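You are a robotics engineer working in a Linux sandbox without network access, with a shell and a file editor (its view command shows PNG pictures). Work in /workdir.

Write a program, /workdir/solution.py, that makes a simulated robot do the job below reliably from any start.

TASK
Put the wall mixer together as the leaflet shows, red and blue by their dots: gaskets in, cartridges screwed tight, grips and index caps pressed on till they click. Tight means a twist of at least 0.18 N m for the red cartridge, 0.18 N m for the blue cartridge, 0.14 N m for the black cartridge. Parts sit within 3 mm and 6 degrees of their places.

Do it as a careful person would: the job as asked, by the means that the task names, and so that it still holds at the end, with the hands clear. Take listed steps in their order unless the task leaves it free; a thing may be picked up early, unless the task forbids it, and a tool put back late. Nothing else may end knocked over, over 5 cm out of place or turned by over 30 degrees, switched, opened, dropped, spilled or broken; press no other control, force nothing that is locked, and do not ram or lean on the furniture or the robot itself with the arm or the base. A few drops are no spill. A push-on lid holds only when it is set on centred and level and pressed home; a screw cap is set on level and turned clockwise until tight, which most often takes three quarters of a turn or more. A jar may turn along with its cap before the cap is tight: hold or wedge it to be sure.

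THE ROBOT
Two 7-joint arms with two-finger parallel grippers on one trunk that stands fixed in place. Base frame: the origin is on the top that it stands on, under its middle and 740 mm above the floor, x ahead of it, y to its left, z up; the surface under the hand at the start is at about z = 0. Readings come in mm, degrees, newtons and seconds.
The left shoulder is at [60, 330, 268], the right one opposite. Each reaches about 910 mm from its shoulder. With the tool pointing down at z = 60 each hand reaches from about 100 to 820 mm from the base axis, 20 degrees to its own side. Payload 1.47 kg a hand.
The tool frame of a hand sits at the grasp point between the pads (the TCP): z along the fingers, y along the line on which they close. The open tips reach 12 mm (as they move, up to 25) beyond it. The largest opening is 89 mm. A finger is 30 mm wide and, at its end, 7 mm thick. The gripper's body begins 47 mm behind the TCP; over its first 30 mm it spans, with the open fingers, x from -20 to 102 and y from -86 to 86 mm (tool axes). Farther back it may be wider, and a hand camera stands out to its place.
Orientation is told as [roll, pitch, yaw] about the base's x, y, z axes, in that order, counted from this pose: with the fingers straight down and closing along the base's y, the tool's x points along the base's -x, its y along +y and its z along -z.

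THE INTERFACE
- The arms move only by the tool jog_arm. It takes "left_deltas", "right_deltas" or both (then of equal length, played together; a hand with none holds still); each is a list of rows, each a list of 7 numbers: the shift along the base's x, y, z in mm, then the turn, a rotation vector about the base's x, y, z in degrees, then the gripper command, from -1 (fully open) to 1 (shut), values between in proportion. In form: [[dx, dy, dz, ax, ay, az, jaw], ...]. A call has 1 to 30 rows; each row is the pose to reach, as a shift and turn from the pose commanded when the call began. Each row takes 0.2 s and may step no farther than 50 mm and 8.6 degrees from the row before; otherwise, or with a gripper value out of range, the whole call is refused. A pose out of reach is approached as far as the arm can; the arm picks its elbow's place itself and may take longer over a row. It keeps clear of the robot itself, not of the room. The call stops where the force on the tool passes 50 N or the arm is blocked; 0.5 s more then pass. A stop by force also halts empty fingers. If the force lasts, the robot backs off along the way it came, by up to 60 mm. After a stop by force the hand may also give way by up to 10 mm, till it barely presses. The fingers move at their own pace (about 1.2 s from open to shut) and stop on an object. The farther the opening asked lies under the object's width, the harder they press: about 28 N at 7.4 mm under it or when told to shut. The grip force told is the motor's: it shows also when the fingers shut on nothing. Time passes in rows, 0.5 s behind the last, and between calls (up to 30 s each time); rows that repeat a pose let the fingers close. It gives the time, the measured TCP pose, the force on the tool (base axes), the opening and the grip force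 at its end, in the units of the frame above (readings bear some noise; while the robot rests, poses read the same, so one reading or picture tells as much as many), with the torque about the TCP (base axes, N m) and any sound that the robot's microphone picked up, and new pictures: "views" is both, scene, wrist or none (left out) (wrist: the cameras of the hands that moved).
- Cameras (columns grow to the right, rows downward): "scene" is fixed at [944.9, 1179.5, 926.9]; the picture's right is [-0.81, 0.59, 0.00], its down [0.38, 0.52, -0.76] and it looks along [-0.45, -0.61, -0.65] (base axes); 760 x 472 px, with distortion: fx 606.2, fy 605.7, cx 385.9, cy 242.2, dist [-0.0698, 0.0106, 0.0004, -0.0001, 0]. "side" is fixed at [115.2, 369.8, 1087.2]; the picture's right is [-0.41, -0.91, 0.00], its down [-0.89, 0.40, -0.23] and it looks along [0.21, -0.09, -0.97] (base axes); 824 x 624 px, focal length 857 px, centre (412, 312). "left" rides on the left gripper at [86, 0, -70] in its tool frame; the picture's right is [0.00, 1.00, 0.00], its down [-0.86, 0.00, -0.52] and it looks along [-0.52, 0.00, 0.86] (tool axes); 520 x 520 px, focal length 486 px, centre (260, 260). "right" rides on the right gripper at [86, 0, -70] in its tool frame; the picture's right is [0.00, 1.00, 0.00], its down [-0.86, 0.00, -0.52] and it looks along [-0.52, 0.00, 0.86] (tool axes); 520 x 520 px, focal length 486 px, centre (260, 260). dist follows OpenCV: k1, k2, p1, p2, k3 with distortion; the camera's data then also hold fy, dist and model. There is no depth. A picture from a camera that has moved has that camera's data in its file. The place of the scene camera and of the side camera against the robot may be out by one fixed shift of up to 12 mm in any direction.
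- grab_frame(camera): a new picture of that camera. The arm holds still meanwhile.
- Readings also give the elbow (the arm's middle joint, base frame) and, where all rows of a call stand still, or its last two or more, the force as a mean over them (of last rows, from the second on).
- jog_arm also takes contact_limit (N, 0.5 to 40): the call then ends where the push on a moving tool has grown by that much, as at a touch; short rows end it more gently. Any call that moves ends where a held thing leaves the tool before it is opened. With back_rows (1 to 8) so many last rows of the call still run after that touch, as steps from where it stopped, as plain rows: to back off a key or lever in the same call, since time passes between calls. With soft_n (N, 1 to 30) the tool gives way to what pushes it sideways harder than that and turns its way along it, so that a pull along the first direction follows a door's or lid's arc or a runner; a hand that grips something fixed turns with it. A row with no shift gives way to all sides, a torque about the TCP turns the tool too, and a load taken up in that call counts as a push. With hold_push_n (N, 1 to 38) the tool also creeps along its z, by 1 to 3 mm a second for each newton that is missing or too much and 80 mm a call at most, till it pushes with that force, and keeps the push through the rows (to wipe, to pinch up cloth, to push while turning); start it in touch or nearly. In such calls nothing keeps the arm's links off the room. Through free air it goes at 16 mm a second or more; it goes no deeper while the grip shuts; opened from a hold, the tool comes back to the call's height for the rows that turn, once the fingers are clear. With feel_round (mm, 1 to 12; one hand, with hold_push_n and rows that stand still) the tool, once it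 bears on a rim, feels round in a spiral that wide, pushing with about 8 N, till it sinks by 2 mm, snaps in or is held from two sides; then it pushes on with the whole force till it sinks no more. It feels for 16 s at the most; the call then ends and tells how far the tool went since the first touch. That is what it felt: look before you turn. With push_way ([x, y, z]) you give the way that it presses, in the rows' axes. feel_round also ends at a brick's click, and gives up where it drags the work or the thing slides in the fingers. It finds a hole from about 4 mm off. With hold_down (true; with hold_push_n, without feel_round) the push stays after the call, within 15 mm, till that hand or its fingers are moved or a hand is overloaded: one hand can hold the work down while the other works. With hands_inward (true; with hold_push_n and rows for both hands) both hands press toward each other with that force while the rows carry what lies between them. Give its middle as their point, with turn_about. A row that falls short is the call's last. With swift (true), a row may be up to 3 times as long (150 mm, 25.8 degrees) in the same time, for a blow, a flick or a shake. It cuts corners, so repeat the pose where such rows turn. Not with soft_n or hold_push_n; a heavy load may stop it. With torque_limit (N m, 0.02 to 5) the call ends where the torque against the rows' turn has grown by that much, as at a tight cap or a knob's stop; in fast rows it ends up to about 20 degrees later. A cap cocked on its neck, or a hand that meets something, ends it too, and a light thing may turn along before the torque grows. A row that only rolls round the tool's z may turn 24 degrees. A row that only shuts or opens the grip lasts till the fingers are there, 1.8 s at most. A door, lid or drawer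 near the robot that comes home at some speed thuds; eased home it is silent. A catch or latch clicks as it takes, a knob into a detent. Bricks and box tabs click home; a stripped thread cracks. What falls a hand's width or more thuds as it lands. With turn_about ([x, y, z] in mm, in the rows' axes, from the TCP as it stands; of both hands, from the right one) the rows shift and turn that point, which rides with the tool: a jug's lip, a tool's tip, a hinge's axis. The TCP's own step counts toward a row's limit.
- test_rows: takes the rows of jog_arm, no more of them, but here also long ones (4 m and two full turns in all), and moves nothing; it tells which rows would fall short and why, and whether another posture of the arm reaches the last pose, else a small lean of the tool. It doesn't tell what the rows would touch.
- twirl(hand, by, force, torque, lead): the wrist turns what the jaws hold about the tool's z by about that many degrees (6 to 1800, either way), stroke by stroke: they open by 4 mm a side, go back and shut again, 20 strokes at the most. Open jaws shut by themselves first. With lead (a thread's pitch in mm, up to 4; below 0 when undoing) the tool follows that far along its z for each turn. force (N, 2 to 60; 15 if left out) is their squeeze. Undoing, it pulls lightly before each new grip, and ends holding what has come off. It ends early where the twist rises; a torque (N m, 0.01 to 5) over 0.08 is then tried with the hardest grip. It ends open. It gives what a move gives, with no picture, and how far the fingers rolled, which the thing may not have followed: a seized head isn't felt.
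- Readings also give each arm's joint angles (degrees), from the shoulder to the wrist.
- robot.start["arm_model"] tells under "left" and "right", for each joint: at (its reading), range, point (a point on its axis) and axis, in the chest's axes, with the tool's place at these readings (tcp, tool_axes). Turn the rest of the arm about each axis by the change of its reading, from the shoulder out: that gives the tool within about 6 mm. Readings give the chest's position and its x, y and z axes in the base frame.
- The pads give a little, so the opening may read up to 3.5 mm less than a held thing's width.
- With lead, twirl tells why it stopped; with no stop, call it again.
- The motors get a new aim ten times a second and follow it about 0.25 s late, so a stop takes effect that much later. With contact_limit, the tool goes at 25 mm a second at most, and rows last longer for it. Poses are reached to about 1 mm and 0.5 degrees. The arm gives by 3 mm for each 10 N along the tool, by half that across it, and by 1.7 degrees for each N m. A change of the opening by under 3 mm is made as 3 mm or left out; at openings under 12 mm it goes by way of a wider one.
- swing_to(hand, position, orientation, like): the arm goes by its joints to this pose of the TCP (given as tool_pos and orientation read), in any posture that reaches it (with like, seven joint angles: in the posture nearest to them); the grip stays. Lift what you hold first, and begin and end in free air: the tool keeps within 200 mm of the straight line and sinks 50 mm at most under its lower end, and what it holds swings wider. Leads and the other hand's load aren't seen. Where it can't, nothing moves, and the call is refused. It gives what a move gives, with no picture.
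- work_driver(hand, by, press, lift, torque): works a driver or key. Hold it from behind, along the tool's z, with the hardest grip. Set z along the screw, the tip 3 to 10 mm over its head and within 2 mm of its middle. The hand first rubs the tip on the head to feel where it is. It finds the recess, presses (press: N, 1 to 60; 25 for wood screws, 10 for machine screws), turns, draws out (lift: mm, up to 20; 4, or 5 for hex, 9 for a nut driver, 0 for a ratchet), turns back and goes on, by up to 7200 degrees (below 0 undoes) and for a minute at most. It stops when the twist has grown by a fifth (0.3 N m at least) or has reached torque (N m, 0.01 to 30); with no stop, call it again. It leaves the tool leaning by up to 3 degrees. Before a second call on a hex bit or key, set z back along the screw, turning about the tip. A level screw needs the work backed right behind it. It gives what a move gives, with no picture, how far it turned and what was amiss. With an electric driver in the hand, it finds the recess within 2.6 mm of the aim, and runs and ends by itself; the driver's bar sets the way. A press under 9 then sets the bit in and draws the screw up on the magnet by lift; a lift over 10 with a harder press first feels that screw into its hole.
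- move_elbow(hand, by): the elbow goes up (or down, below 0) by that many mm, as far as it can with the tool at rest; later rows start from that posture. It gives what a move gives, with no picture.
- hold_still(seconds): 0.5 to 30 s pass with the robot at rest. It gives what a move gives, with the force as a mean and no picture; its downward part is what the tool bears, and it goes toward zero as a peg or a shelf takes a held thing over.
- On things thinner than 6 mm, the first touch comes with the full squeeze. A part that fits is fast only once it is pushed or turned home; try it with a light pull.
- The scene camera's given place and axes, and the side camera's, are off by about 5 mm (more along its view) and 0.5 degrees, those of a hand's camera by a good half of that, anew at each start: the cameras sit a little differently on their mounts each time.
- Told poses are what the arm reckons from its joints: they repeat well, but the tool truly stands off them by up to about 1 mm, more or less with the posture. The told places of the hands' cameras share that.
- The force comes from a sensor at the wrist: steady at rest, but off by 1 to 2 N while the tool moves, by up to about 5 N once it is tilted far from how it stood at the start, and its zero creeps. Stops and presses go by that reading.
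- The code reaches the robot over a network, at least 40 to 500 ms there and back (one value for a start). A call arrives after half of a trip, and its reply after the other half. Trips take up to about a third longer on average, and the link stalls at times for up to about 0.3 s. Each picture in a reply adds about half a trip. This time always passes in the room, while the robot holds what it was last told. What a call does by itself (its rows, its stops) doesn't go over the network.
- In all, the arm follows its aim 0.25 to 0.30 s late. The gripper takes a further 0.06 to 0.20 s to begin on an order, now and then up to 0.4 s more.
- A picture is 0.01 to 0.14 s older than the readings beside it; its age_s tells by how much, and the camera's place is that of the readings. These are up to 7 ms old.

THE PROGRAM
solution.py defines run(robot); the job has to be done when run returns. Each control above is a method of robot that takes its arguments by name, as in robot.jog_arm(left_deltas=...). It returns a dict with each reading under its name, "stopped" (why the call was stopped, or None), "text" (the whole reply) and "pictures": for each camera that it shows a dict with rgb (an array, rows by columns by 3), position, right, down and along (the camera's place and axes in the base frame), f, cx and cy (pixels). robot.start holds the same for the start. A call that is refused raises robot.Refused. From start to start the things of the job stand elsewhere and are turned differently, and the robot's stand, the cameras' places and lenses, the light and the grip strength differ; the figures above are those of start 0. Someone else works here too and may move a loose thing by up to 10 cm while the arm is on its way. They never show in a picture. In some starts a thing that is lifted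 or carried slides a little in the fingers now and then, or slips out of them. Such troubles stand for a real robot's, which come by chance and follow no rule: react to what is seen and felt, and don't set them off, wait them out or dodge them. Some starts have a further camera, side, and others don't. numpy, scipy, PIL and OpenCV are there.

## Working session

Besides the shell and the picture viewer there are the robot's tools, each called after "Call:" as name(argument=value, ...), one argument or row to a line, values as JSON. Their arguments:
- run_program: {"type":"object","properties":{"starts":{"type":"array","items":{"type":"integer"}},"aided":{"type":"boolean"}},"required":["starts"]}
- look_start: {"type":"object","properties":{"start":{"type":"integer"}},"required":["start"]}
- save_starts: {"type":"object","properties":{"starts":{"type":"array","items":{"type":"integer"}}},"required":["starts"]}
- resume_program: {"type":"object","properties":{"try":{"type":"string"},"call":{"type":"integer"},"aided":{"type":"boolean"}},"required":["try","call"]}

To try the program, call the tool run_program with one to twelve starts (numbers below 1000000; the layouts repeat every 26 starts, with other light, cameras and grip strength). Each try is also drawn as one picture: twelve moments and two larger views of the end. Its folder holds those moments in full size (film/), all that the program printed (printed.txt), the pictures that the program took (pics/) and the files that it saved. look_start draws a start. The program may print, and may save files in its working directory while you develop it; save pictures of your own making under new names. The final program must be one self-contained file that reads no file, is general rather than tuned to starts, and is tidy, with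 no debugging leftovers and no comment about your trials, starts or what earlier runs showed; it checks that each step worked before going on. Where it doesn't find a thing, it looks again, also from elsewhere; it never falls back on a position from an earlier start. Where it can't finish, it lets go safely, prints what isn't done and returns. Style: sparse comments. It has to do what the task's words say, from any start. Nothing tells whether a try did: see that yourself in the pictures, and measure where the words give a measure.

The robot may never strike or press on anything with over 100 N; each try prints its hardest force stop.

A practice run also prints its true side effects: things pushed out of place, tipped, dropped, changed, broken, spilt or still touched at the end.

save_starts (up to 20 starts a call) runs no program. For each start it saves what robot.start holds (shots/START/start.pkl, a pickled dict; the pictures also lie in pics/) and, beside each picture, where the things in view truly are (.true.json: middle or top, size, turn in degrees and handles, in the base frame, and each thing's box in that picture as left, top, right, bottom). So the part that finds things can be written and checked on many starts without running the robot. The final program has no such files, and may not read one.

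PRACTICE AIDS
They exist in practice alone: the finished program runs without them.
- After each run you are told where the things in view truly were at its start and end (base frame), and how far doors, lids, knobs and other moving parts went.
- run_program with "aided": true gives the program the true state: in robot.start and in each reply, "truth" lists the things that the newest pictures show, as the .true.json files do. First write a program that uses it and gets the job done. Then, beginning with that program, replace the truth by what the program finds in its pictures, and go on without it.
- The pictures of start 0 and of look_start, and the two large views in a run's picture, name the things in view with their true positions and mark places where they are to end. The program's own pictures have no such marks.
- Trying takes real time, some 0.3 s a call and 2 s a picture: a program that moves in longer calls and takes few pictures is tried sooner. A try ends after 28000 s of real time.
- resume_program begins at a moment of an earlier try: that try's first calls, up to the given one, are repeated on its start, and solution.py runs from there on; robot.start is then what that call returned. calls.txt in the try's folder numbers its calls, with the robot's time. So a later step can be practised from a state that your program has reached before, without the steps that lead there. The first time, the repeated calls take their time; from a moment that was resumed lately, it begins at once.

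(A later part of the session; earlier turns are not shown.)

Call:
run_program(
  starts=[2604,2609,2626,2628,2630,2631,2634,2636],
  aided=true,
)

```text
start 2604: the program ran to its end; ended at 1174 s after 415 calls; force stops 0; side effects: none; picture: runs/052_start2604/film.png
truly, at the start (base frame, mm): fibre gasket middle [312.0, 550.0, 20.0], turned -130.0 degrees; chrome sleeve middle [143.0, 145.0, 16.0], turned -170.0 degrees; fibre gasket middle [268.0, 496.0, 20.0], turned -130.0 degrees; chrome sleeve middle [280.0, 79.0, 16.0], turned 15.0 degrees; chrome sleeve middle [35.0, 223.0, 16.0], turned -52.0 degrees; red cartridge middle [446.0, 404.0, 13.0], turned 114.0 degrees; red banded grip middle [148.0, -108.0, 15.0], turned 86.0 degrees; red index cap middle [415.0, 659.0, 5.0], turned 147.0 degrees; blue cartridge middle [553.0, 524.0, 13.0], turned -56.0 degrees; blue banded grip middle [76.0, 53.0, 15.0], turned -133.0 degrees; blue index cap middle [722.0, 475.0, 5.0], turned -144.0 degrees; black cartridge middle [332.0, 488.0, 32.0], turned -96.0 degrees; black diverter grip middle [300.0, -50.0, 14.0], turned 119.0 degrees; cartridge block middle [310.0, 506.0, 11.0], turned -130.0 degrees; wall mixer leaflet middle [589.0, 124.0, 133.0], turned -144.0 degrees
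truly, at the end (base frame, mm): fibre gasket middle [373.0, 303.0, 98.0], turned -140.0 degrees; chrome sleeve middle [263.0, 192.0, 104.0], turned -169.0 degrees; fibre gasket middle [263.0, 193.0, 98.0], turned -146.0 degrees; chrome sleeve middle [374.0, 303.0, 104.0], turned 30.0 degrees; chrome sleeve middle [319.0, 248.0, 104.0], turned 22.0 degrees; red cartridge middle [373.0, 303.0, 112.0], turned -108.0 degrees; red banded grip middle [373.0, 303.0, 142.0], turned 131.0 degrees; red index cap middle [373.0, 303.0, 156.0], turned 103.0 degrees; blue cartridge middle [263.0, 192.0, 112.0], turned 74.0 degrees; blue banded grip middle [263.0, 192.0, 142.0], turned -118.0 degrees; blue index cap middle [263.0, 192.0, 156.0], turned -100.0 degrees; black cartridge middle [318.0, 247.0, 111.0], turned -112.0 degrees; black diverter grip middle [318.0, 247.0, 140.0], turned -166.0 degrees
                                                                                                                                                                                                                                                                                                                                                                                                                                                                                                                                                                                                                                                                                                                                                                                                                                                                                                                                                                                                                                                                                                                                                                                                                                                                                                                                                                                                                                                                                                                                                   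                                                                                                                                                                                                                                                                                                                                                                                                                                                                                                                                                                                                                                                                                                                                                                                                                                                                                                                                                                                                                         
SUMMARY t=1174 cpu=47

start 2609: the program ran to its end; ended at 1237 s after 468 calls; force stops 0; side effects: none; picture: runs/052_start2609/film.png
truly, at the start (base frame, mm): fibre gasket middle [120.0, -135.0, 20.0], turned -100.0 degrees; chrome sleeve middle [81.0, -465.0, 16.0], turned 65.0 degrees; fibre gasket middle [107.0, -203.0, 20.0], turned -100.0 degrees; chrome sleeve middle [202.0, -481.0, 16.0], turned -33.0 degrees; chrome sleeve middle [351.0, -575.0, 16.0], turned 22.0 degrees; red cartridge middle [378.0, -261.0, 16.0], turned 21.0 degrees; red banded grip middle [402.0, -718.0, 15.0], turned 137.0 degrees; red index cap middle [24.0, -82.0, 5.0], turned 47.0 degrees; blue cartridge middle [295.0, -157.0, 13.0], turned -126.0 degrees; blue banded grip middle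 [238.0, -557.0, 15.0], turned -140.0 degrees; blue index cap middle [238.0, -1.0, 5.0], turned 65.0 degrees; black cartridge middle [360.0, -154.0, 13.0], turned 98.0 degrees; black diverter grip middle [217.0, -635.0, 14.0], turned -121.0 degrees; cartridge block middle [139.0, -174.0, 11.0], turned -100.0 degrees
truly, at the end (base frame, mm): fibre gasket middle [300.0, -272.0, 98.0], turned 166.0 degrees; chrome sleeve middle [300.0, -429.0, 104.0], turned 140.0 degrees; chrome sleeve middle [301.0, -349.0, 104.0], turned 42.0 degrees; chrome sleeve middle [300.0, -271.0, 104.0], turned 97.0 degrees; red cartridge middle [300.0, -272.0, 112.0], turned 12.0 degrees; red banded grip middle [300.0, -272.0, 142.0], turned -117.0 degrees; red index cap middle [300.0, -272.0, 156.0], turned 17.0 degrees; blue cartridge middle [300.0, -428.0, 112.0], turned 42.0 degrees; blue banded grip middle [300.0, -428.0, 142.0], turned -95.0 degrees; blue index cap middle [300.0, -428.0, 156.0], turned 48.0 degrees; black cartridge middle [300.0, -350.0, 111.0], turned -174.0 degrees; black diverter grip middle [300.0, -350.0, 140.0], turned -76.0 degrees
                                                                                                                                                                                                                                                                                                                                                                                                                                                                                                                                                                                                                                                                                                                                                                                                                                                                                                                                                                                                                                                                                                                                                                                                                                                                                  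                                                                                                                                                                                                                                                                                                                                                                                                                                                                                                                                                                                                                                                                                                                                                                                                                                                                                                                                                                                                                                                                                                                                                                                                                               
SUMMARY t=1237 cpu=91 [cartridge red 0 #106] the fingers missed the red cartridge

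start 2626: the program ran to its end; ended at 1025 s after 364 calls; force stops 0; side effects: none; picture: runs/052_start2626/film.png
truly, at the start (base frame, mm): fibre gasket middle [406.0, 497.0, 20.0], turned -139.0 degrees; chrome sleeve middle [261.0, 297.0, 16.0], turned -178.0 degrees; fibre gasket middle [353.0, 452.0, 20.0], turned -139.0 degrees; chrome sleeve middle [233.0, -25.0, 16.0], turned -16.0 degrees; chrome sleeve middle [109.0, 13.0, 16.0], turned 147.0 degrees; red cartridge middle [511.0, 384.0, 13.0], turned -83.0 degrees; red banded grip middle [54.0, 178.0, 15.0], turned -73.0 degrees; red index cap middle [598.0, 659.0, 5.0], turned -50.0 degrees; blue cartridge middle [712.0, 387.0, 13.0], turned 91.0 degrees; blue banded grip middle [272.0, 60.0, 15.0], turned -170.0 degrees; blue index cap middle [664.0, 550.0, 5.0], turned -54.0 degrees; black cartridge middle [415.0, 433.0, 32.0], turned -105.0 degrees; black diverter grip middle [204.0, 100.0, 14.0], turned 55.0 degrees; wall mixer leaflet middle [520.0, 14.0, 133.0], turned -129.0 degrees; cartridge block middle [397.0, 455.0, 11.0], turned -139.0 degrees
truly, at the end (base frame, mm): fibre gasket middle [334.0, 192.0, 98.0], turned -153.0 degrees; chrome sleeve middle [445.0, 303.0, 104.0], turned 137.0 degrees; fibre gasket middle [444.0, 303.0, 98.0], turned -171.0 degrees; chrome sleeve middle [389.0, 247.0, 104.0], turned 0.0 degrees; chrome sleeve middle [334.0, 192.0, 104.0], turned 162.0 degrees; red cartridge middle [444.0, 303.0, 112.0], turned 57.0 degrees; red banded grip middle [444.0, 303.0, 142.0], turned 62.0 degrees; red index cap middle [444.0, 303.0, 156.0], turned -108.0 degrees; blue cartridge middle [334.0, 192.0, 112.0], turned -152.0 degrees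; blue banded grip middle [334.0, 192.0, 142.0], turned -153.0 degrees; blue index cap middle [334.0, 192.0, 156.0], turned -99.0 degrees; black cartridge middle [389.0, 247.0, 111.0], turned -122.0 degrees; black diverter grip middle [389.0, 247.0, 140.0], turned 70.0 degrees
                                                                                                                                                                                                                                                                                                                                                                                                                                                                                                                                                                                                                                                                                                                                                                                                                                                                                                                                                                                                                                                                                                                                                                                                                                                                                                                                                                                                                                                                                                                                                                                                                                                                                                                                                                                                                                                                                                                                                                                                                                                                                                                                                                                                          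                                                                                                                                                                                                                                                                                                                                                                  
SUMMARY t=1025 cpu=45

start 2628: the program ran to its end; ended at 1162 s after 425 calls; force stops 0; side effects: none; picture: runs/052_start2628/film.png
truly, at the start (base frame, mm): fibre gasket middle [660.0, -278.0, 20.0], turned 148.0 degrees; chrome sleeve middle [470.0, -167.0, 16.0], turned -6.0 degrees; fibre gasket middle [601.0, -241.0, 20.0], turned 148.0 degrees; chrome sleeve middle [405.0, 16.0, 16.0], turned -140.0 degrees; chrome sleeve middle [58.0, -176.0, 16.0], turned 146.0 degrees; red cartridge middle [544.0, -383.0, 15.0], turned -42.0 degrees; red banded grip middle [218.0, -82.0, 15.0], turned 124.0 degrees; red index cap middle [710.0, -479.0, 5.0], turned -38.0 degrees; blue cartridge middle [642.0, -523.0, 13.0], turned 177.0 degrees; blue banded grip middle [189.0, -277.0, 15.0], turned -25.0 degrees; blue index cap middle [667.0, -621.0, 5.0], turned 109.0 degrees; black cartridge middle [591.0, -428.0, 13.0], turned -10.0 degrees; black diverter grip middle [325.0, -86.0, 14.0], turned 172.0 degrees; wall mixer leaflet middle [317.0, -561.0, 133.0], turned 151.0 degrees; cartridge block middle [617.0, -281.0, 11.0], turned 148.0 degrees
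truly, at the end (base frame, mm): fibre gasket middle [445.0, -373.0, 98.0], turned 101.0 degrees; chrome sleeve middle [389.0, -318.0, 104.0], turned -20.0 degrees; fibre gasket middle [334.0, -263.0, 98.0], turned 121.0 degrees; chrome sleeve middle [334.0, -262.0, 104.0], turned -141.0 degrees; chrome sleeve middle [444.0, -373.0, 104.0], turned -3.0 degrees; red cartridge middle [444.0, -373.0, 112.0], turned -47.0 degrees; red banded grip middle [444.0, -373.0, 142.0], turned 94.0 degrees; red index cap middle [444.0, -373.0, 156.0], turned -84.0 degrees; blue cartridge middle [334.0, -263.0, 112.0], turned 104.0 degrees; blue banded grip middle [334.0, -263.0, 142.0], turned -13.0 degrees; blue index cap middle [334.0, -263.0, 156.0], turned 110.0 degrees; black cartridge middle [389.0, -318.0, 111.0], turned 87.0 degrees; black diverter grip middle [389.0, -318.0, 140.0], turned 127.0 degrees
                                                                                                                                                                                                                                                                                                                                                                                                                                                                                                                                                                                                                                                                                                                                                                                                                                                                                                                                                                                                                                                                                                                                                                                                                                                                                                                                                                                                                                                                                                                                             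                                                                                                                                                                                                                                                                                                                                                                                                                                                                                                                                                                                                                                                                                                                                                                                                                                                                                                                                                                                                                               
SUMMARY t=1162 cpu=68

start 2630: the program ran to its end; ended at 1140 s after 386 calls; force stops 0; side effects: none; picture: runs/052_start2630/film.png
truly, at the start (base frame, mm): fibre gasket middle [312.0, 550.0, 20.0], turned -130.0 degrees; chrome sleeve middle [143.0, 145.0, 16.0], turned -170.0 degrees; fibre gasket middle [268.0, 496.0, 20.0], turned -130.0 degrees; chrome sleeve middle [280.0, 79.0, 16.0], turned 15.0 degrees; chrome sleeve middle [35.0, 223.0, 16.0], turned -52.0 degrees; red cartridge middle [446.0, 404.0, 13.0], turned 114.0 degrees; red banded grip middle [148.0, -108.0, 15.0], turned 86.0 degrees; red index cap middle [415.0, 659.0, 5.0], turned 147.0 degrees; blue cartridge middle [553.0, 524.0, 13.0], turned -56.0 degrees; blue banded grip middle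 [76.0, 53.0, 15.0], turned -133.0 degrees; blue index cap middle [722.0, 475.0, 5.0], turned -144.0 degrees; black cartridge middle [332.0, 488.0, 32.0], turned -96.0 degrees; black diverter grip middle [300.0, -50.0, 14.0], turned 119.0 degrees; wall mixer leaflet middle [589.0, 124.0, 133.0], turned -144.0 degrees; cartridge block middle [310.0, 506.0, 11.0], turned -130.0 degrees
truly, at the end (base frame, mm): fibre gasket middle [373.0, 303.0, 98.0], turned -144.0 degrees; chrome sleeve middle [263.0, 192.0, 104.0], turned -170.0 degrees; fibre gasket middle [263.0, 192.0, 98.0], turned -144.0 degrees; chrome sleeve middle [319.0, 247.0, 104.0], turned 45.0 degrees; chrome sleeve middle [374.0, 303.0, 104.0], turned 38.0 degrees; red cartridge middle [373.0, 303.0, 112.0], turned -102.0 degrees; red banded grip middle [373.0, 303.0, 142.0], turned 131.0 degrees; red index cap middle [373.0, 303.0, 156.0], turned 87.0 degrees; blue cartridge middle [263.0, 192.0, 112.0], turned 117.0 degrees; blue banded grip middle [263.0, 192.0, 142.0], turned -118.0 degrees; blue index cap middle [263.0, 192.0, 156.0], turned -101.0 degrees; black cartridge middle [318.0, 247.0, 111.0], turned -105.0 degrees; black diverter grip middle [318.0, 247.0, 140.0], turned -166.0 degrees
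                                                                                                                                                                                                                                                                                                                                                                                                                                                                                                                                                                                                                                                                                                                                                                                                                                                                                                                                                                                                                                                                                                                                                                                                                                                                                                                                                                                                                                                                                                                                                                                                                                                                                                                                                                                                                                                                                                                                                                                                                                                                                                                                                                                                                                                                                                                                                                                                                                                                                                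                                                                            
SUMMARY t=1140 cpu=45

start 2631: the program ran to its end; ended at 1189 s after 451 calls; force stops 0; side effects: none; picture: runs/052_start2631/film.png
truly, at the start (base frame, mm): fibre gasket middle [501.0, 575.0, 20.0], turned -126.0 degrees; chrome sleeve middle [268.0, 286.0, 16.0], turned -141.0 degrees; fibre gasket middle [461.0, 518.0, 20.0], turned -126.0 degrees; chrome sleeve middle [205.0, 20.0, 16.0], turned -133.0 degrees; chrome sleeve middle [204.0, 319.0, 16.0], turned 29.0 degrees; red cartridge middle [458.0, 399.0, 13.0], turned -66.0 degrees; red banded grip middle [200.0, -86.0, 15.0], turned -84.0 degrees; red index cap middle [638.0, 461.0, 5.0], turned 37.0 degrees; blue cartridge middle [600.0, 534.0, 14.0], turned 37.0 degrees; blue banded grip middle [307.0, 86.0, 15.0], turned -178.0 degrees; blue index cap middle [767.0, 457.0, 5.0], turned 157.0 degrees; black cartridge middle [598.0, 358.0, 13.0], turned -170.0 degrees; black diverter grip middle [109.0, 45.0, 14.0], turned 150.0 degrees; wall mixer leaflet middle [570.0, 30.0, 133.0], turned -126.0 degrees; cartridge block middle [502.0, 532.0, 11.0], turned -126.0 degrees
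truly, at the end (base frame, mm): fibre gasket middle [334.0, 193.0, 98.0], turned 142.0 degrees; chrome sleeve middle [334.0, 192.0, 104.0], turned -141.0 degrees; fibre gasket middle [444.0, 303.0, 98.0], turned -171.0 degrees; chrome sleeve middle [445.0, 303.0, 104.0], turned -73.0 degrees; chrome sleeve middle [390.0, 248.0, 104.0], turned -1.0 degrees; red banded grip middle [444.0, 303.0, 142.0], turned -55.0 degrees; red index cap middle [444.0, 303.0, 156.0], turned 21.0 degrees; blue cartridge middle [334.0, 192.0, 112.0], turned -76.0 degrees; blue banded grip middle [334.0, 192.0, 142.0], turned -148.0 degrees; blue index cap middle [334.0, 192.0, 156.0], turned 119.0 degrees; black cartridge middle [389.0, 247.0, 111.0], turned 105.0 degrees; black diverter grip middle [389.0, 247.0, 140.0], turned -165.0 degrees
                                                                                                                                                                                                                                                                                                                                                                                                                                                                                                                                                                                                                                                                                                                                                                                                                                                                                                                                                                                                                                                                                                                                                                                                                                                                                                                                                                                                                                                                                                                                                                                                                        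                                                                                                                                                                                                                                                                                                                                                                                                                                                                                                                                                                                                                                                                                                                                                                                                                                                                                                                                                    
SUMMARY t=1188 cpu=66

start 2634: the program ran to its end; ended at 1445 s after 542 calls; force stops 0; side effects: none; picture: runs/052_start2634/film.png
truly, at the start (base frame, mm): fibre gasket middle [555.0, 586.0, 20.0], turned -118.0 degrees; chrome sleeve middle [326.0, -8.0, 16.0], turned 84.0 degrees; fibre gasket middle [522.0, 524.0, 20.0], turned -118.0 degrees; chrome sleeve middle [489.0, 194.0, 16.0], turned 5.0 degrees; chrome sleeve middle [155.0, 100.0, 16.0], turned 129.0 degrees; red cartridge middle [588.0, 299.0, 13.0], turned 84.0 degrees; red banded grip middle [158.0, 274.0, 15.0], turned -123.0 degrees; red index cap middle [512.0, 725.0, 5.0], turned -102.0 degrees; blue cartridge middle [629.0, 372.0, 13.0], turned 173.0 degrees; blue banded grip middle [303.0, 108.0, 15.0], turned 47.0 degrees; blue index cap middle [710.0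, 606.0, 5.0], turned -1.0 degrees; black cartridge middle [678.0, 479.0, 13.0], turned 179.0 degrees; black diverter grip middle [230.0, 179.0, 14.0], turned -42.0 degrees; cartridge block middle [561.0, 543.0, 11.0], turned -118.0 degrees; wall mixer leaflet middle [679.0, 128.0, 133.0], turned -124.0 degrees
truly, at the end (base frame, mm): fibre gasket middle [369.0, 228.0, 98.0], turned 150.0 degrees; chrome sleeve middle [424.0, 283.0, 104.0], turned 115.0 degrees; fibre gasket middle [479.0, 338.0, 98.0], turned -149.0 degrees; chrome sleeve middle [369.0, 228.0, 104.0], turned -24.0 degrees; chrome sleeve middle [480.0, 338.0, 104.0], turned 175.0 degrees; red cartridge middle [479.0, 338.0, 112.0], turned -48.0 degrees; red banded grip middle [479.0, 338.0, 142.0], turned 9.0 degrees; red index cap middle [479.0, 338.0, 156.0], turned -161.0 degrees; blue cartridge middle [369.0, 228.0, 112.0], turned -93.0 degrees; blue banded grip middle [369.0, 228.0, 142.0], turned 62.0 degrees; blue index cap middle [369.0, 228.0, 156.0], turned 29.0 degrees; black cartridge middle [424.0, 283.0, 111.0], turned -150.0 degrees; black diverter grip middle [424.0, 283.0, 140.0], turned 32.0 degrees
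                                                                                                                                                                                                                                                                                                                                                                                                                                                                                                                                                                                                                                                                                                                                                                                                                                                                                                                                                                                                                                                                                                                                                                                                                                                                                                                                                                                                                                                                                                                                                                                                                                                                                                                                                                                                                                                                                                                                                                                                                                                                                                                                                                                                                                                                                                                
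SUMMARY t=1445 cpu=118 [cartridge red 0 #98] the part slipped out of the fingers | [cartridge red 3 #138] the fingers did not get down to the red cartridge | [cartridge black 1 #208] the part slipped out of the fingers | [grip red 1 #381] the part slipped out of the fingers

start 2636: the program ran to its end; ended at 1479 s after 563 calls; force stops 0; side effects: none; picture: runs/052_start2636/film.png
truly, at the start (base frame, mm): fibre gasket middle [428.0, 586.0, 20.0], turned -152.0 degrees; chrome sleeve middle [238.0, 388.0, 16.0], turned 179.0 degrees; fibre gasket middle [367.0, 553.0, 20.0], turned -152.0 degrees; chrome sleeve middle [194.0, 107.0, 16.0], turned 46.0 degrees; chrome sleeve middle [102.0, -25.0, 16.0], turned -162.0 degrees; red cartridge middle [371.0, 493.0, 32.0], turned -152.0 degrees; red banded grip middle [191.0, -86.0, 15.0], turned 10.0 degrees; red index cap middle [472.0, 733.0, 5.0], turned 39.0 degrees; blue cartridge middle [614.0, 510.0, 13.0], turned 41.0 degrees; blue banded grip middle [130.0, 143.0, 15.0], turned -96.0 degrees; blue index cap middle [553.0, 630.0, 5.0], turned 132.0 degrees; black cartridge middle [454.0, 340.0, 13.0], turned 96.0 degrees; black diverter grip middle [265.0, -28.0, 14.0], turned -72.0 degrees; wall mixer leaflet middle [553.0, 121.0, 133.0], turned -121.0 degrees; cartridge block middle [410.0, 547.0, 11.0], turned -152.0 degrees
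truly, at the end (base frame, mm): fibre gasket middle [263.0, 193.0, 98.0], turned 124.0 degrees; chrome sleeve middle [263.0, 192.0, 104.0], turned 104.0 degrees; fibre gasket middle [373.0, 303.0, 98.0], turned -166.0 degrees; chrome sleeve middle [374.0, 302.0, 104.0], turned 61.0 degrees; chrome sleeve middle [319.0, 247.0, 104.0], turned -145.0 degrees; red cartridge middle [373.0, 303.0, 112.0], turned -167.0 degrees; red banded grip middle [373.0, 303.0, 142.0], turned 56.0 degrees; red index cap middle [373.0, 303.0, 156.0], turned -67.0 degrees; blue cartridge middle [263.0, 192.0, 112.0], turned -7.0 degrees; blue banded grip middle [263.0, 192.0, 142.0], turned -126.0 degrees; blue index cap middle [263.0, 192.0, 156.0], turned 0.0 degrees; black cartridge middle [318.0, 247.0, 111.0], turned -15.0 degrees; black diverter grip middle [318.0, 247.0, 140.0], turned -57.0 degrees
                                                                                                                                                                                                                                                                                                                                                                                                                                                                                                                                                                                                                                                                                                                                                                                                                                                                                                                                                                                                                                                                                                                                                                                                                                                                                                                                                                                                                                                                                                                                                         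                                                                                                                                                                                                                                                                                                                                                                                                  
SUMMARY t=1479 cpu=116 [cartridge blue 2 #231] the blue cartridge does not go onto its seat | [cartridge blue 4 #237] unconfirmed blue cartridge | [cartridge blue 5 #251] the blue cartridge is caught on something | [cartridge blue 7 #266] the blue cartridge is caught on something | [cartridge blue 9 #281] the blue cartridge is caught on something | [cartridge blue 11 #296] the blue cartridge is caught on something | [cartridge blue 13 #311] the blue cartridge is caught on something | [cartridge blue 15 #326] the blue cartridge is caught on something | [sleeve black 0 #381] the part slipped out of the fingers
```

```bash
cd /workdir && grep -h "TOP" runs/052_*/printed.txt | awk '{print $3,$4,$2}' | sort | awk '{k=$1" "(NF==3?$2:""); a[k]=a[k]" "$NF} END{for(k in a) print k, a[k]}'; dev/show 052_start2636 'STEP cartridge blue 1' 'STEP cartridge blue 8' 250
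```

```text
cap   -0.0 -0.1 -0.2 -0.2 -0.3 0.1 0.1 0.1 0.2 0.3 0.4 0.4 0.4 0.5 0.5 0.6
grip   -0.0 -0.0 -0.1 -0.2 -0.2 -0.2 -0.2 -0.3 0.1 0.1 0.2 0.2 0.2 0.4 0.5 0.6
gasket   -0.0 -0.1 -0.2 0.1 0.1 0.1 0.1 0.1 0.2 0.3 0.3 0.4 0.5 0.6 0.6 0.7 3.1
sleeve   0.1 0.2 0.2 0.2 0.2 0.3 0.3 0.3 0.3 0.3 0.3 0.4 0.4 0.4 0.4 0.4 0.4 0.6 0.6 0.7 0.7 0.8 0.8 1.0
diverter grip  -0.0 -0.1 -0.2 -0.2 0.1 0.1 0.3 0.4
cartridge   -0.2 -0.2 -0.3 -0.3 -0.4 -0.5 -0.5 0.1 0.3 0.4 0.4 0.4 0.5 0.5 0.5 0.6 0.7 0.8 0.8 0.8 0.8 1.0 1.0 1.2
STEP cartridge blue 1
#193 546 swing l [470.5,433.8,114.3] [0,0,-40] q [-8,1,-6,136,0,43,126]  dq 6 F [0.7,0.9,-0.2] w 42.0 0.1  
#195 552 swing l [479.4,408.0,114.3] [0,0,80] q [-9,2,-2,136,0,43,-111]  dq 2 F [0.9,0.7,-0.6] w 42.0 0.0  
#197 556 swing l [496.4,427.9,114.7] [0,0,-160] q [-6,5,-6,131,1,44,7]  dq 6 F [0.7,0.4,-0.3] w 42.0 0.0  
EXAMINE blue cartridge [482. 423.  14.] Sighting(score=np.float64(0.556806122714823),centre=array([475.53418679,425.0724801 , 12.92297902]),axis=array([-0.87810903, 0.44339634,-0.17978938]))
put examine blue cartridge [475.6 425.1  13.6] [-0.88  0.44 -0.2 ] moved 6.8 true blue cartridge off [-0.6 -0.1 -0.6] tilt 100
#199 563 swing l [434.7,445.8,89.1] [0,-34,-26] q [-12,-6,-11,155,74,25,64]  dq 1 F [0.1,0.8,-0.8] w 42.0 0.1  
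#200 565 j l [434.9,445.6,89.1] [0,-34,-26] F [0.2,0.8,-0.6] w 45.2 0.1  
PLAN left stand pitch,bank [-34.   0.] tilt 67.5 held [ 5.   0.  18.1] spare 14 cost 93 red 0 cpu 0.8
#202 567 j l [447.5,439.0,68.4] [0,-34,-26] F [0.4,0.8,-0.6] w 44.9 0.1 c6 
#203 570 j l [470.0,427.9,30.8] [0,-34,-26] F [0.7,1.2,-0.4] w 45.2 0.0 c5 
#204 572 j l [470.1,427.8,30.9] [0,-34,-26] F [0.3,0.9,-0.7] w 30.0 28.1  
#205 573 j l [470.3,427.5,47.5] [0,-34,-26] F [0.4,1.0,-1.4] w 30.0 27.8 c15 
#206 576 j l [448.0,439.1,83.8] [0,-34,-26] F [0.6,0.9,-1.5] w 30.0 27.9 c15 
put easier_after blue cartridge [312.3 677.5  26. ] [0. 0. 1.] moved 300.8 
#207 581 j l [330.5,677.4,78.3] [-1,67,0] F [-0.9,-0.1,-0.4] w 30.0 28.0  
#208 584 j l [330.6,677.5,36.4] [0,68,0] F [-1.3,0.3,-0.2] w 30.0 27.8 c5 
#209 586 j l [330.4,677.3,29.3] [0,67,0] F [-1.4,0.3,0.9] w 30.0 28.2 c3 ['stopped in row 10 (left hand): the force on the tool changed by as much as was asked']
put let_go blue cartridge [312.2 677.3  26.8] [-0.    0.01  1.  ] moved 0.8 
#210 588 j l [330.4,677.3,29.2] [0,67,0] F [-1.3,0.2,0.5] w 43.9 0.0  
put set_down blue cartridge [312.2 677.3  26. ] [0. 0. 1.] moved 0.8 
#211 591 j l [385.7,677.0,52.4] [0,67,0] F [-1.4,0.2,0.1] w 43.9 0.0 c15 
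STEP cartridge blue 2
#212 592 swing l [386.0,676.3,142.6] [0,67,0] q [-15,58,-26,63,-18,116,138]  dq 1 F [-1.2,-0.1,0.2] w 43.9 0.1  
#213 595 swing l [312.5,677.0,112.0] [0,0,-45] q [-51,2,-3,135,0,43,81]  dq 3 F [1.1,0.6,-0.1] w 43.9 0.1  
#214 596 j l [312.5,677.1,111.9] [0,0,-45] F [1.1,0.6,-0.2] w 43.9 0.0  
put confirm blue cartridge [313.5 677.3  26. ] [0. 0. 1.] moved 1.3 true blue cartridge off [-0.5 -0.3  0. ] tilt 0
PLAN left fit pitch,bank [0. 0.] tilt 0.0 held [ 0.   0.  16.1] spare 14 cost -16 red 0 cpu 1.0
#216 598 j l [312.9,677.6,86.8] [0,0,-45] F [0.5,1.1,0.0] w 43.9 0.0 c6 
#217 601 j l [313.9,677.3,42.2] [0,0,-45] F [1.0,0.8,0.2] w 43.9 0.0 c5 
#218 603 j l [313.9,677.3,42.4] [0,0,-45] F [0.9,0.8,0.5] w 28.9 27.7  
#219 604 j l [313.6,676.8,58.7] [0,0,-45] F [0.7,1.1,-0.3] w 28.3 0.1 c15 
#220 607 j l [313.4,677.6,102.2] [0,0,-45] F [0.5,0.6,-1.0] w 17.6 15.0 c15 
#221 614 j l [270.2,256.2,143.9] [0,0,-58] F [0.7,1.0,-0.9] w 17.6 15.4  
#222 616 j l [262.7,191.0,161.7] [0,0,-60] F [0.5,0.8,-0.6] w 17.2 15.5  
#223 617 j l [263.1,191.1,157.3] [0,0,-60] F [0.6,1.0,-1.0] w 17.2 15.3 c4 ['stopped in row 4 (left hand): the force on the tool changed by as much as was asked']
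FOOT 114.9
#224 634 j l [267.7,193.0,154.1] [-1,1,-58] F [-2.6,-2.8,6.6] w 17.6 15.7 {'hold_push_n': 16,'feel_round': 3} ['the left tool went since the first touch: [3.5,2.2,-2.8]']
FOOT 111.7
#225 645 j l [266.6,186.7,145.4] [1,2,-58] F [-0.2,1.2,0.9] w 17.6 15.5 {'hold_push_n': 16,'feel_round': 6} ['the left tool went since the first touch: [-1.1,-6.5,-8.5]','stopped in row 4 (left hand): it sank and bears again,or is held from two sides
FOOT 103.0
#226 647 j l [263.1,191.9,161.5] [0,0,-60] F [0.6,0.9,-0.7] w 17.6 14.8 c15 
#228 649 j l [263.4,191.4,153.7] [0,0,-60] F [0.8,0.6,0.1] w 17.6 15.2 c4 ['stopped in row 5 (left hand): the force on the tool changed by as much as was asked']
FOOT 111.3
#229 660 j l [265.8,187.6,143.9] [0,0,-60] F [0.3,0.9,0.2] w 17.2 14.9 {'hold_push_n': 16,'feel_round': 3} ['the left tool went since the first touch: [1.5,-2.5,-9.5]','stopped in row 4 (left hand): it sank and bears again,or is held from two sides']
FOOT 101.5
#230 666 j l [265.8,187.6,143.9] [0,0,-59] F [0.3,1.2,0.2] w 17.2 15.1 {'hold_push_n': 16,'feel_round': 6} ['the left tool went since the first touch: [0.0,0.0,0.0]','stopped in row 4 (left hand): it sank and bears again,or is held from two sides']
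FOOT 101.5
#231 667 j l [265.2,188.1,144.5] [0,-1,-59] F [1.0,-0.3,0.0] w 17.2 15.1 c15 ['stopped in row 3 (left hand): the force on the tool changed by as much as was asked']
cartridge,blue seat: the blue cartridge does not go onto its seat; trying again
STEP cartridge blue 3
#232 668 j l [265.0,188.9,145.3] [0,0,-59] F [1.4,3.1,0.2] w 17.2 15.9 c15 ['stopped in row 3 (left hand): the force on the tool changed by as much as was asked']
put let_go blue cartridge [265.  189.  128.9] [-0.01  0.01  1.  ] moved 501.4 
#233 670 j l [265.9,188.0,145.3] [0,0,-59] F [0.9,0.7,-0.2] w 30.8 0.0  
#234 673 j l [265.7,188.4,205.4] [0,0,-59] F [0.6,0.8,-0.1] w 30.8 0.1 c15 
STEP cartridge blue 4
#235 676 swing l [264.6,190.0,214.7] [0,-1,-71] q [32,-47,2,157,2,69,142]  dq 3 F [0.4,0.8,-0.2] w 30.8 0.0  
#236 677 j l [264.7,189.2,214.8] [0,-1,-71] F [0.5,0.7,0.1] w 43.6 0.0  
put confirm blue cartridge [261.8 196.6 128.9] [-0.01  0.01  1.  ] moved 8.2 true blue cartridge off [  1.2  -4.6 -11.9] tilt 0
unconfirmed blue cartridge
STEP cartridge blue 5
#238 679 swing l [254.8,210.3,230.0] [0,0,-60] q [26,-52,5,157,4,75,148]  dq 2 F [1.1,0.5,-0.1] w 43.6 0.1  
#240 684 swing l [258.9,181.6,229.3] [0,0,80] q [37,-47,0,154,0,72,-63]  dq 0 F [0.7,0.8,-0.3] w 43.6 0.1  
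#242 688 swing l [276.5,201.5,229.5] [0,0,-160] q [30,-46,0,154,1,72,50]  dq 1 F [0.5,0.8,-0.2] w 43.6 0.0  
EXAMINE blue cartridge [262. 197. 129.] Sighting(score=np.float64(0.523709055384563),centre=array([263.19878624,192.32483304,117.04340226]),axis=array([-0.00135013, 0.00268596, 0.99999548]))
put examine blue cartridge [263.2 192.3 117. ] [-0.  0.  1.] moved 12.7 true blue cartridge off [-0.2 -0.3 -0. ] tilt 0
#244 695 swing l [263.1,192.1,203.2] [0,0,-168] q [33,-46,1,159,1,68,45]  dq 1 F [0.7,0.8,0.1] w 43.6 0.1  
#245 696 j l [263.2,192.4,203.3] [0,0,-168] F [0.8,0.7,0.1] w 43.6 0.0  
put confirm blue cartridge [262.9 192.  117. ] [-0.  0.  1.] moved 0.4 true blue cartridge off [ 0.1 -0.  -0. ] tilt 0
PLAN left fit pitch,bank [0. 0.] tilt 0.0 held [ 0.   0.  16.1] spare 14 cost -16 red 0 cpu 1.9
#247 699 j l [263.1,192.1,178.1] [0,0,-168] F [0.6,1.3,0.1] w 43.6 0.0 c6 
#248 702 j l [262.9,192.0,133.0] [0,0,-168] F [0.7,0.6,-0.1] w 43.6 0.1 c5 
#249 703 j l [262.9,192.3,133.0] [0,0,-168] F [1.0,2.6,0.2] w 26.0 26.0  
#250 704 j l [262.9,192.4,133.0] [0,0,-168] F [0.9,0.8,-0.2] w 26.0 26.4 c15 ['stopped in row 3 (left hand): the force on the tool changed by as much as was asked']
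put let_go blue cartridge [262.8 192.4 117. ] [-0.  0.  1.] moved 0.4 
#251 706 j l [262.9,192.3,132.9] [0,0,-168] F [0.8,0.6,-0.2] w 40.0 0.0  
cartridge,blue seat: the blue cartridge is caught on something; trying again
STEP cartridge blue 6
#252 708 j l [262.5,192.1,172.9] [0,0,-168] F [0.7,0.4,-0.3] w 40.0 0.0 c15 
STEP cartridge blue 7
#253 711 swing l [251.2,202.4,217.5] [0,0,-40] q [-1,-58,27,158,23,78,150]  dq 2 F [0.5,0.6,-0.2] w 40.0 0.0  
#255 717 swing l [259.2,177.4,217.8] [0,0,80] q [38,-46,0,156,0,70,-62]  dq 0 F [0.6,0.9,0.0] w 40.0 0.1  
#257 721 swing l [277.3,197.5,217.5] [0,0,-160] q [30,-45,1,156,1,69,51]  dq 1 F [0.7,0.9,0.0] w 40.0 0.1  
EXAMINE blue cartridge [263. 192. 117.] Sighting(score=np.float64(0.5228236343400279),centre=array([263.01514717,192.12752963,117.19790589]),axis=array([-0.00632732, 0.00452925, 0.99996972]))
put examine blue cartridge [263.  192.1 117.2] [-0.01  0.    1.  ] moved 0.3 true blue cartridge off [-0.  -0.1 -0.2] tilt 0
#259 730 swing l [262.7,192.7,203.2] [0,0,-80] q [31,-47,3,159,2,68,132]  dq 3 F [0.7,1.0,-0.3] w 40.0 0.1  
#260 731 j l [262.9,192.6,203.3] [0,0,-80] F [0.7,1.1,-0.4] w 43.9 0.1  
put confirm blue cartridge [263.4 192.4 117.2] [-0.01  0.    1.  ] moved 0.4 true blue cartridge off [-0.4 -0.4 -0.2] tilt 0
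PLAN left fit pitch,bank [-0.  0.] tilt 0.0 held [-0.  -0.  16.1] spare 14 cost -16 red 0 cpu 1.9
#262 733 j l [262.9,192.2,178.8] [0,0,-80] F [0.6,0.5,-0.2] w 43.9 0.1 c6 
#263 736 j l [263.3,192.2,133.0] [0,0,-80] F [0.7,0.5,0.0] w 43.9 0.0 c5 
#264 738 j l [263.0,192.2,133.1] [0,0,-80] F [-0.2,0.2,0.5] w 30.0 27.6  
#265 739 j l [263.0,192.2,133.1] [0,0,-80] F [0.8,0.6,0.2] w 30.0 27.7 c15 ['stopped in row 3 (left hand): the force on the tool changed by as much as was asked']
put let_go blue cartridge [263.1 192.3 117.2] [-0.01  0.    1.  ] moved 0.3 
#266 740 j l [263.0,192.2,133.0] [0,0,-80] F [0.7,0.6,0.1] w 43.6 0.0  
cartridge,blue seat: the blue cartridge is caught on something; trying again
```

```bash
cd /workdir && cat src/i_handle.py
```

```text
# Taking and setting down

# Where a part is pinched: how far from its foot when it lies, how much farther when it stands,
# and how far the fingertips may then reach on without meeting anything on the seat.
PINCH = {"gasket": (2, 0, 4), "cartridge": (21, 2, 5.5), "sleeve": (16, 4, 11), "grip": (12, 3, 9),
         "diverter grip": (14, 4, 11), "cap": (4.75, 1.75, 4.5)}
# Heights and widths of a cartridge's neck, thread and stem, for when its hexagon is hemmed in.
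SLIM_PLACES = [(34, 17.8), (7, 17.6), (47, 7.8)]
# What a part is taken for: the tool's leans and rolls against its axis, how far from upright it is
# then left, and the cost of the work that remains.
Purpose = collections.namedtuple("Purpose", "leans rolls tumble cost")
FIT = Purpose([0], [0], 0, 0)
STAND = Purpose(np.arange(-45, 76, 7.5), [0], 0, 60)
LAY = Purpose(np.r_[-135:-60:7.5, 82.5:151:7.5], [0], 90, 160)
FREE = Purpose([0], [-90, 90], 0, 180)
MOVE = Purpose(np.arange(157.5, 225, 7.5), [0], 180, 280)
NUDGE = 28
Grasps = collections.namedtuple("Grasps", "P R cost tilt width opening")


def lowest(R, width):
    """Height of the lowest corner of the fingertips over the TCP."""
    return (R[..., 2, :] @ grid([-15, 15], [-width / 2 - 12, width / 2 + 12], [tip(width)]).T).min(-1)


def awkward(tilt):
    return 25 * (tilt / np.where(tilt > 0, 55, 42)) ** 2


def first_lift(part):
    return 16 if part.form == "cartridge" else 8


def gripper_for(part, opening):
    return padded(hand_balls(opening), -1.6 * (part.form == "gasket"))


def pinch_places(part, purpose):
    """Heights over the foot and widths at which the part can be pinched for this purpose, the best first."""
    if purpose is FREE:
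        return [(part.length / 2, part.length)]
    height, rise, _ = PINCH[part.form]
    return [(height + rise * part.axis[2], 2 * part.radius)] + SLIM_PLACES * (part.form == "cartridge" and purpose is not FIT)


def cheapest_first(sources):
    """Merges iterators over (cost, item), each given with its least cost and not asked before its turn."""
    queue = [(least, None, source) for least, source in sources if least < np.inf]
    while queue:
        queue.sort(key=lambda entry: entry[0])
        _, item, source = queue.pop(0)
        if item:
            yield item
        queue += [(*entry, source) for entry in itertools.islice(source, 1)]


def grasps(table, part, purpose, height, width):
    """The best pinch for each attitude of the tool that serves the purpose, with the tilt to set the part down at."""
    def room_for(P, R, spare):
        shape = gripper_for(part, width + spare)
        centres = shape[:, :3] @ R.transpose(0, 2, 1) + P[:, None]
        own = (np.min([distance_to(solid, centres) for solid in part.solids()], 0) - shape[:, 3])[:, shape[:, 3] < 6].min(1)
        return np.where(own > 0.5, (table.rig.space.distance(centres, [part]) - shape[:, 3]).min(1), -1)

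    spin, lean, roll = grid(np.arange(0, 360, 15), purpose.leans, purpose.rolls).T
    R = turn(Z, heading(part.axis)) @ turn(Y, np.degrees(np.arccos(part.axis[2]))) @ pointing(spin, lean) @ turn(X, roll)
    usable = (R[:, 2, 2] < -0.4) & (np.abs(R[:, 2, 1]) < 0.6) & (R[:, 2, 0] > -0.76)
    R, tilt = R[usable], (lean - purpose.tumble * np.sign(lean))[usable]
    pitch, bank = np.degrees(np.arcsin(R[:, 2, :2].T))
    if part.form == "cap" and purpose is LAY:
        tilt = np.clip(lean[usable], -45, 60)

    offset, deepest = height - part.length / 2, PINCH[part.form][2] if purpose is FIT else 11
    least, depths = (0.5, [1.4, 4]) if part.form == "gasket" else (1.5, [3, 4.5, 7, 11])
    shift, depth = grid([-11, -6, 0, 6, 11], np.minimum(depths, deepest)).T
    pinch = np.c_[shift, 0 * shift, tip(width) - depth]
    P = part.centre + offset * part.axis - pinch @ R.transpose(0, 2, 1)

    final = pointing(0, tilt)
    axis = (final @ (part.axis @ R)[..., None])[..., 0]
    fall = least + final[:, 2] @ pinch.T - (part.depth_below(axis) + offset * axis[:, 2] + lowest(final, width))[:, None]
    i, j = np.nonzero((P[..., 2] + lowest(R, width)[:, None] >= table.level(part.centre) + least)
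                      & (fall < (16 if part.length < 12 else 1)))
    room = np.full(P.shape[:2], -1.0)
    room[i, j] = room_for(P[i, j], R[i], 6)
    cost = (1.5 * np.abs(shift) - np.interp(depth, [0, 7, 11], [0, 21, 23]) + 2 * np.maximum(fall, 0)
            + np.interp(room, [0, 2, 8], [35, 15, 0], left=np.inf))
    best = np.arange(len(R)), cost.argmin(1)
    spare = 6 + sum(2 * (room_for(P[best], R, more) > np.minimum(room[best], more / 2 - 1.5) - 0.3) for more in (8, 10, 12, 14))

    way_out = part.centre + first_lift(part) * Z - R[:, None, :, 2] * [[15], [30], [45]]
    cost = (cost[best] + purpose.cost + awkward(pitch) + 0.8 * awkward(tilt) + np.abs(bank) + 3 * np.maximum(10 - spare, 0)
            + 3 * np.maximum(part.radius - table.rig.space.distance(way_out, [part]).min(1), 0)
            + sum(40 * np.exp(-(norm(rotvec(R @ other.T)) / 40) ** 2) for other in part.missed if len(R)))
    return Grasps(P[best], R, cost, tilt, np.full(len(R), width), width + spare)


class Handler:
    """Picks parts up, holds them and sets them down."""

    def __init__(self, table):
        self.table, self.rig, self.eyes = table, table.rig, table.eyes
        self.hand, self.fitters = table.hands[0], table.hands
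        self.part = self.purpose = self.centre = self.axis = self.tilt = None

    def put_downs(self, hand, part, centre, axis, tilt, width):
        """Stances 50 mm over free spots for a part held at this centre and axis in the tool frame."""
        rig, spots, final = self.rig, self.table.free_spots(part, hand, self.fitters[0]), pointing(0, tilt)
        rank, yaw = grid(np.arange(len(spots)), np.arange(0, 360, 30)).T
        R = pointing(yaw, tilt)
        P = spots[rank.astype(int)] + part.depth_below(final @ axis) * Z - R @ centre
        P[:, 2] = np.maximum(P[:, 2], 1 - lowest(final, width))
        inward = unit((rig.arms[self.fitters[0]].shoulder - P) * [1, 1, 0])
        cost = 4 * rank + 0.1 * np.abs(wrap(yaw + 90 - heading(rig.aim[hand][1][:, 1]))) - 50 * (R @ axis * inward).sum(1)
        return rig.postures(hand, P + 50 * Z, R, cost, hand_balls(width + 14), [part], [P, P - 60 * R[:, :, 2]], 24)

    def stances_for(self, hand, part, purpose, options):
        P, back, lift, settable = options.P, options.R[:, :, 2], first_lift(part), {}
        for stance in self.rig.postures(hand, P - 70 * back, options.R, options.cost, gripper_for(part, options.width[0] + 6),
                                        [part], [P - 20 * back, P, P + lift * Z - (60 - lift) * back], 30):
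            grasp = Grasps(*(values[stance.index] for values in options))
            if grasp.tilt not in settable:
                settable[grasp.tilt] = purpose is FIT or any(self.put_downs(
                    hand, part, (part.centre - grasp.P) @ grasp.R, part.axis @ grasp.R, grasp.tilt, grasp.width))
            if settable[grasp.tilt]:
                yield stance.cost, (purpose, stance, grasp)

    def plans(self, part):
        """Ways to take the part, the best first: the purpose, the stance to look from and the grasp."""
        sources = []
        for purpose in (STAND, LAY, FREE, MOVE) + (FIT,) * part.upright():
            for rank, place in enumerate(pinch_places(part, purpose)):
                options = grasps(self.table, part, purpose, *place)
                for hand in self.fitters if purpose is FIT else HANDS:
                    cost = options.cost + 70 * (hand != self.fitters[0]) + 40 * (rank > 0)
                    cost = cost + 80 * (part.form == "gasket" and purpose is not FIT)
                    sources.append((cost.min(initial=np.inf), self.stances_for(hand, part, purpose, options._replace(cost=cost))))
        return cheapest_first(sources)

    def approach(self, part):
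        """Brings a hand near the part and looks again; gives the purpose and the grasp if the part is still there."""
        for purpose, stance, grasp in itertools.islice(self.plans(part), 20):
            self.table.calibrate(stance.hand)
            self.hand = stance.hand
            if self.rig.go_first([stance]):
                break
        else:
            if part.trust == EXAMINED and not self.nudge(part):
                raise Lost(f"no hand can get at the {part.name}")
            part.trust = GUESSED
            return None, None
        self.rig.jaws(self.hand, grasp.opening)
        centre, axis = part.centre, part.axis
        if not self.table.confirm(part, self.eyes.snap(self.hand)) or norm(part.centre - centre) > 5:
            if part.trust != EXAMINED:
                part.trust = GUESSED
                return None, None
        R = Rotation.from_rotvec(np.cross(axis, part.axis)).as_matrix()
        return purpose, grasp._replace(P=part.centre + R @ (grasp.P - centre), R=R @ grasp.R)

    def nudges(self, part, way):
        """Stances from which the shut fingers can come down behind the part and push it this way."""
        side, skew, lean = grid([1, -1], np.arange(-30, 31, 15), np.r_[0:min(2 * part.length, 46):15, 60]).T
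        R = pointing(heading(-side[:, None] * way) + skew, side * lean)
        P = part.centre - unit(way) * (np.hypot(part.heights, part.radii).max() + 16) - R[:, :, 2] * tip(0)
        P[:, 2] = self.table.level(part.centre) + min(2, part.length / 3) - lowest(R, 0)
        back = P - 60 * R[:, :, 2]
        for hand in self.table.hands:
            yield from self.rig.postures(hand, back, R, awkward(side * lean) + np.abs(skew), hand_balls(0), [part], [P, P + way])

    def nudge(self, part):
        """Pushes a hemmed-in part to where it is easier to take; tells whether there was a way to."""
        rig, table, centre, options = self.rig, self.table, part.centre, []
        for way in ring(18):
            stance = next(self.nudges(part, way * (NUDGE + 12)), None)
            for far in NUDGE * np.arange(1, 4):
                room = rig.space.distance(centre + way * [[far - NUDGE / 2], [far]], [part, "guards"]).min()
                if not stance or room < part.depth_below(part.axis) - 4:
                    break
                table.put(part, centre + way * far, part.axis)
                plan = next(self.plans(part), None)
                table.put(part, centre, part.axis, EXAMINED)
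                if plan:
                    options.append((stance.cost + plan[1].cost + 10 * far, stance, way))
                    break
        for _, stance, way in sorted(options, key=lambda option: option[0]):
            hand = self.hand = stance.hand
            rig.jaws(hand, 0)
            if rig.go_first([stance]):
                table.put(part, centre + way * NUDGE, part.axis, GUESSED)
                part.missed.clear()
                p = stance.p + 60 * stance.R[:, 2]
                if not rig.jog(hand, p, step=4, contact_limit=5):
                    rig.jog(hand, p + way * (NUDGE + 12), step=3, contact_limit=6)
                    rig.jog(hand, p, step=10)
                rig.jog(hand, stance.p, step=10)
                return True
        return False

    def take(self, part, purpose, grasp):
        rig, hand, ahead = self.rig, self.hand, grasp.R[:, 2]
        part.trust = GUESSED
        part.missed.append(grasp.R)
        flush = grasp.P[2] + lowest(grasp.R, grasp.width) < self.table.level(part.centre) + 1
        touched = (rig.jog(hand, grasp.P - 45 * ahead, grasp.R, step=5, contact_limit=6)
                   or rig.jog(hand, grasp.P - 4 * flush * ahead, step=4, contact_limit=5)
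                   or flush and rig.jog(hand, grasp.P + 5 * ahead, step=0.7, contact_limit=3))
        if norm(rig.pose(hand)[0] - grasp.P - 1.5 * flush * ahead) > 3:
            raise Failed(f"the fingers did not get down to the {part.name}")
        if touched:
            rig.jog(hand, rig.aim[hand][0] - (tip(grasp.width) - tip(grasp.opening) + 0.5) * ahead)
        if part.form == "gasket" and grasp.width > part.length:
            self.pinch_lightly(grasp.width)
        else:
            rig.jaws(hand, grasp.width - 14)
            if not -7 - (part.form == "cartridge") < rig.width(hand) - grasp.width < 3:
                rig.jaws(hand, grasp.opening)
                raise Failed(f"the fingers missed the {part.name}")
        p, R = rig.pose(hand)
        self.part, self.purpose, self.tilt = part, purpose, grasp.tilt
        self.centre, self.axis = (part.centre - p) @ R * [1, 0, 1], part.axis @ R
        rig.load[hand] = beads(*(self.centre + np.outer([-1, 1], self.axis) * max(part.length / 2 - part.radius, 4)), part.radius, 3)
        del rig.space.solids[part]
        p = grasp.P + first_lift(part) * Z
        if rig.jog(hand, p, step=4, contact_limit=15) or rig.jog(hand, p - (60 - first_lift(part)) * ahead, step=5, contact_limit=15):
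            self.let_go()
            part.trust = GUESSED
            raise Failed(f"the {part.name} is caught on something")
        self.check_hold()
        part.missed.pop()

    def pinch_lightly(self, width):
        """Feels for the opening that just holds a gasket; it does not stay in a firm grip."""
        rig, hand, asked, easing = self.rig, self.hand, width + 0.1, False
        for _ in range(12):
            rig.jaws(hand, asked)
            if rig.squeeze(hand) > 1.15:
                easing = True
            elif easing or rig.squeeze(hand) > 0.35:
                return
            asked += 0.2 if easing else -0.2
            rig.jaws(hand, width + 5)
        raise Failed("the fingers missed the gasket")

    def check_hold(self, look=False):
        """Makes sure that the part is still held; a picture tells where it sits in the fingers."""
        rig, part = self.rig, self.part
        firm = rig.squeeze(self.hand) > 5 and rig.width(self.hand) > 2
        if look or part.form == "gasket":
            picture, (p, R) = self.eyes.snap(self.hand).without(), rig.pose(self.hand)
            fits = [part.fit([picture], lambda x: (p + R @ (self.centre + x) - slide * Z, R @ self.axis), np.array([3, 0.5, 2]))
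                    for slide in range(0, 13 if look else 1, 3)]
            fitted = max(fits, key=lambda sighting: sighting.score)
            if fitted.score > 0.5:
                self.centre = (fitted.centre - p) @ R * [1, 0, 1]
                return
        if not firm:
            raise Slipped()

    def let_go(self):
        rig, hand = self.rig, self.hand
        p, R = rig.pose(hand)
        self.table.put(self.part, p + R @ self.centre, R @ self.axis)
        rig.load[hand], self.part = np.zeros((0, 4)), None
        rig.jaws(hand, rig.width(hand) + 14)

    def back_off(self, by=60):
        p, R = self.rig.aim[self.hand]
        return self.rig.jog(self.hand, p - by * R[:, 2], step=5, contact_limit=15)

    def put_back(self):
        """Lowers the held part onto what lies below it."""
        part = self.part
        self.rig.jog(self.hand, at_height(self.rig.aim[self.hand][0], 0), step=3, contact_limit=4)
        self.let_go()
        part.trust = GUESSED
        self.back_off()

    def easier_after(self, stance):
        """Tells whether the held part, set down under this stance, can be taken a stage farther."""
        rig, part = self.rig, self.part
        load, rig.load[self.hand] = rig.load[self.hand], np.zeros((0, 4))
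        self.table.put(part, *part.resting(stance.p + stance.R @ self.centre, stance.R @ self.axis))
        plan = next(self.plans(part), None)
        rig.load[self.hand] = load
        del rig.space.solids[part]
        return plan and (plan[0] is FIT or plan[0].cost < self.purpose.cost)

    def set_down(self):
        def helps(stance):
            if stance.index not in verdicts and len(verdicts) < 12:
                verdicts[stance.index] = self.easier_after(stance)
            return verdicts.get(stance.index)

        rig, table, hand, part, verdicts = self.rig, self.table, self.hand, self.part, {}
        stances = list(itertools.islice(self.put_downs(hand, part, self.centre, self.axis, self.tilt, rig.width(hand)), 60))
        stance = rig.carry_to(filter(helps, stances)) or rig.carry_to(stances)
        if not stance:
            part.missed.append(rig.aim[hand][1])
            self.put_back()
            raise Failed(f"there is no way to a free spot for the {part.name}")
        if not rig.jog(hand, stance.p - 42 * Z, step=4, contact_limit=5):
            rig.jog(hand, stance.p - 58 * Z, step=1, contact_limit=3)
        elif rig.pose(hand)[0][2] > stance.p[2] - 26:
            table.bare &= norm(table.mixer.at(SPOTS) - at_height(stance.p + stance.R @ self.centre, 0)) > 70
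            raise Failed("something stands on the spot that seemed free")
        self.let_go()
        table.put(part, *part.resting(part.centre, part.axis))
        part.missed.clear()
        self.back_off()
```

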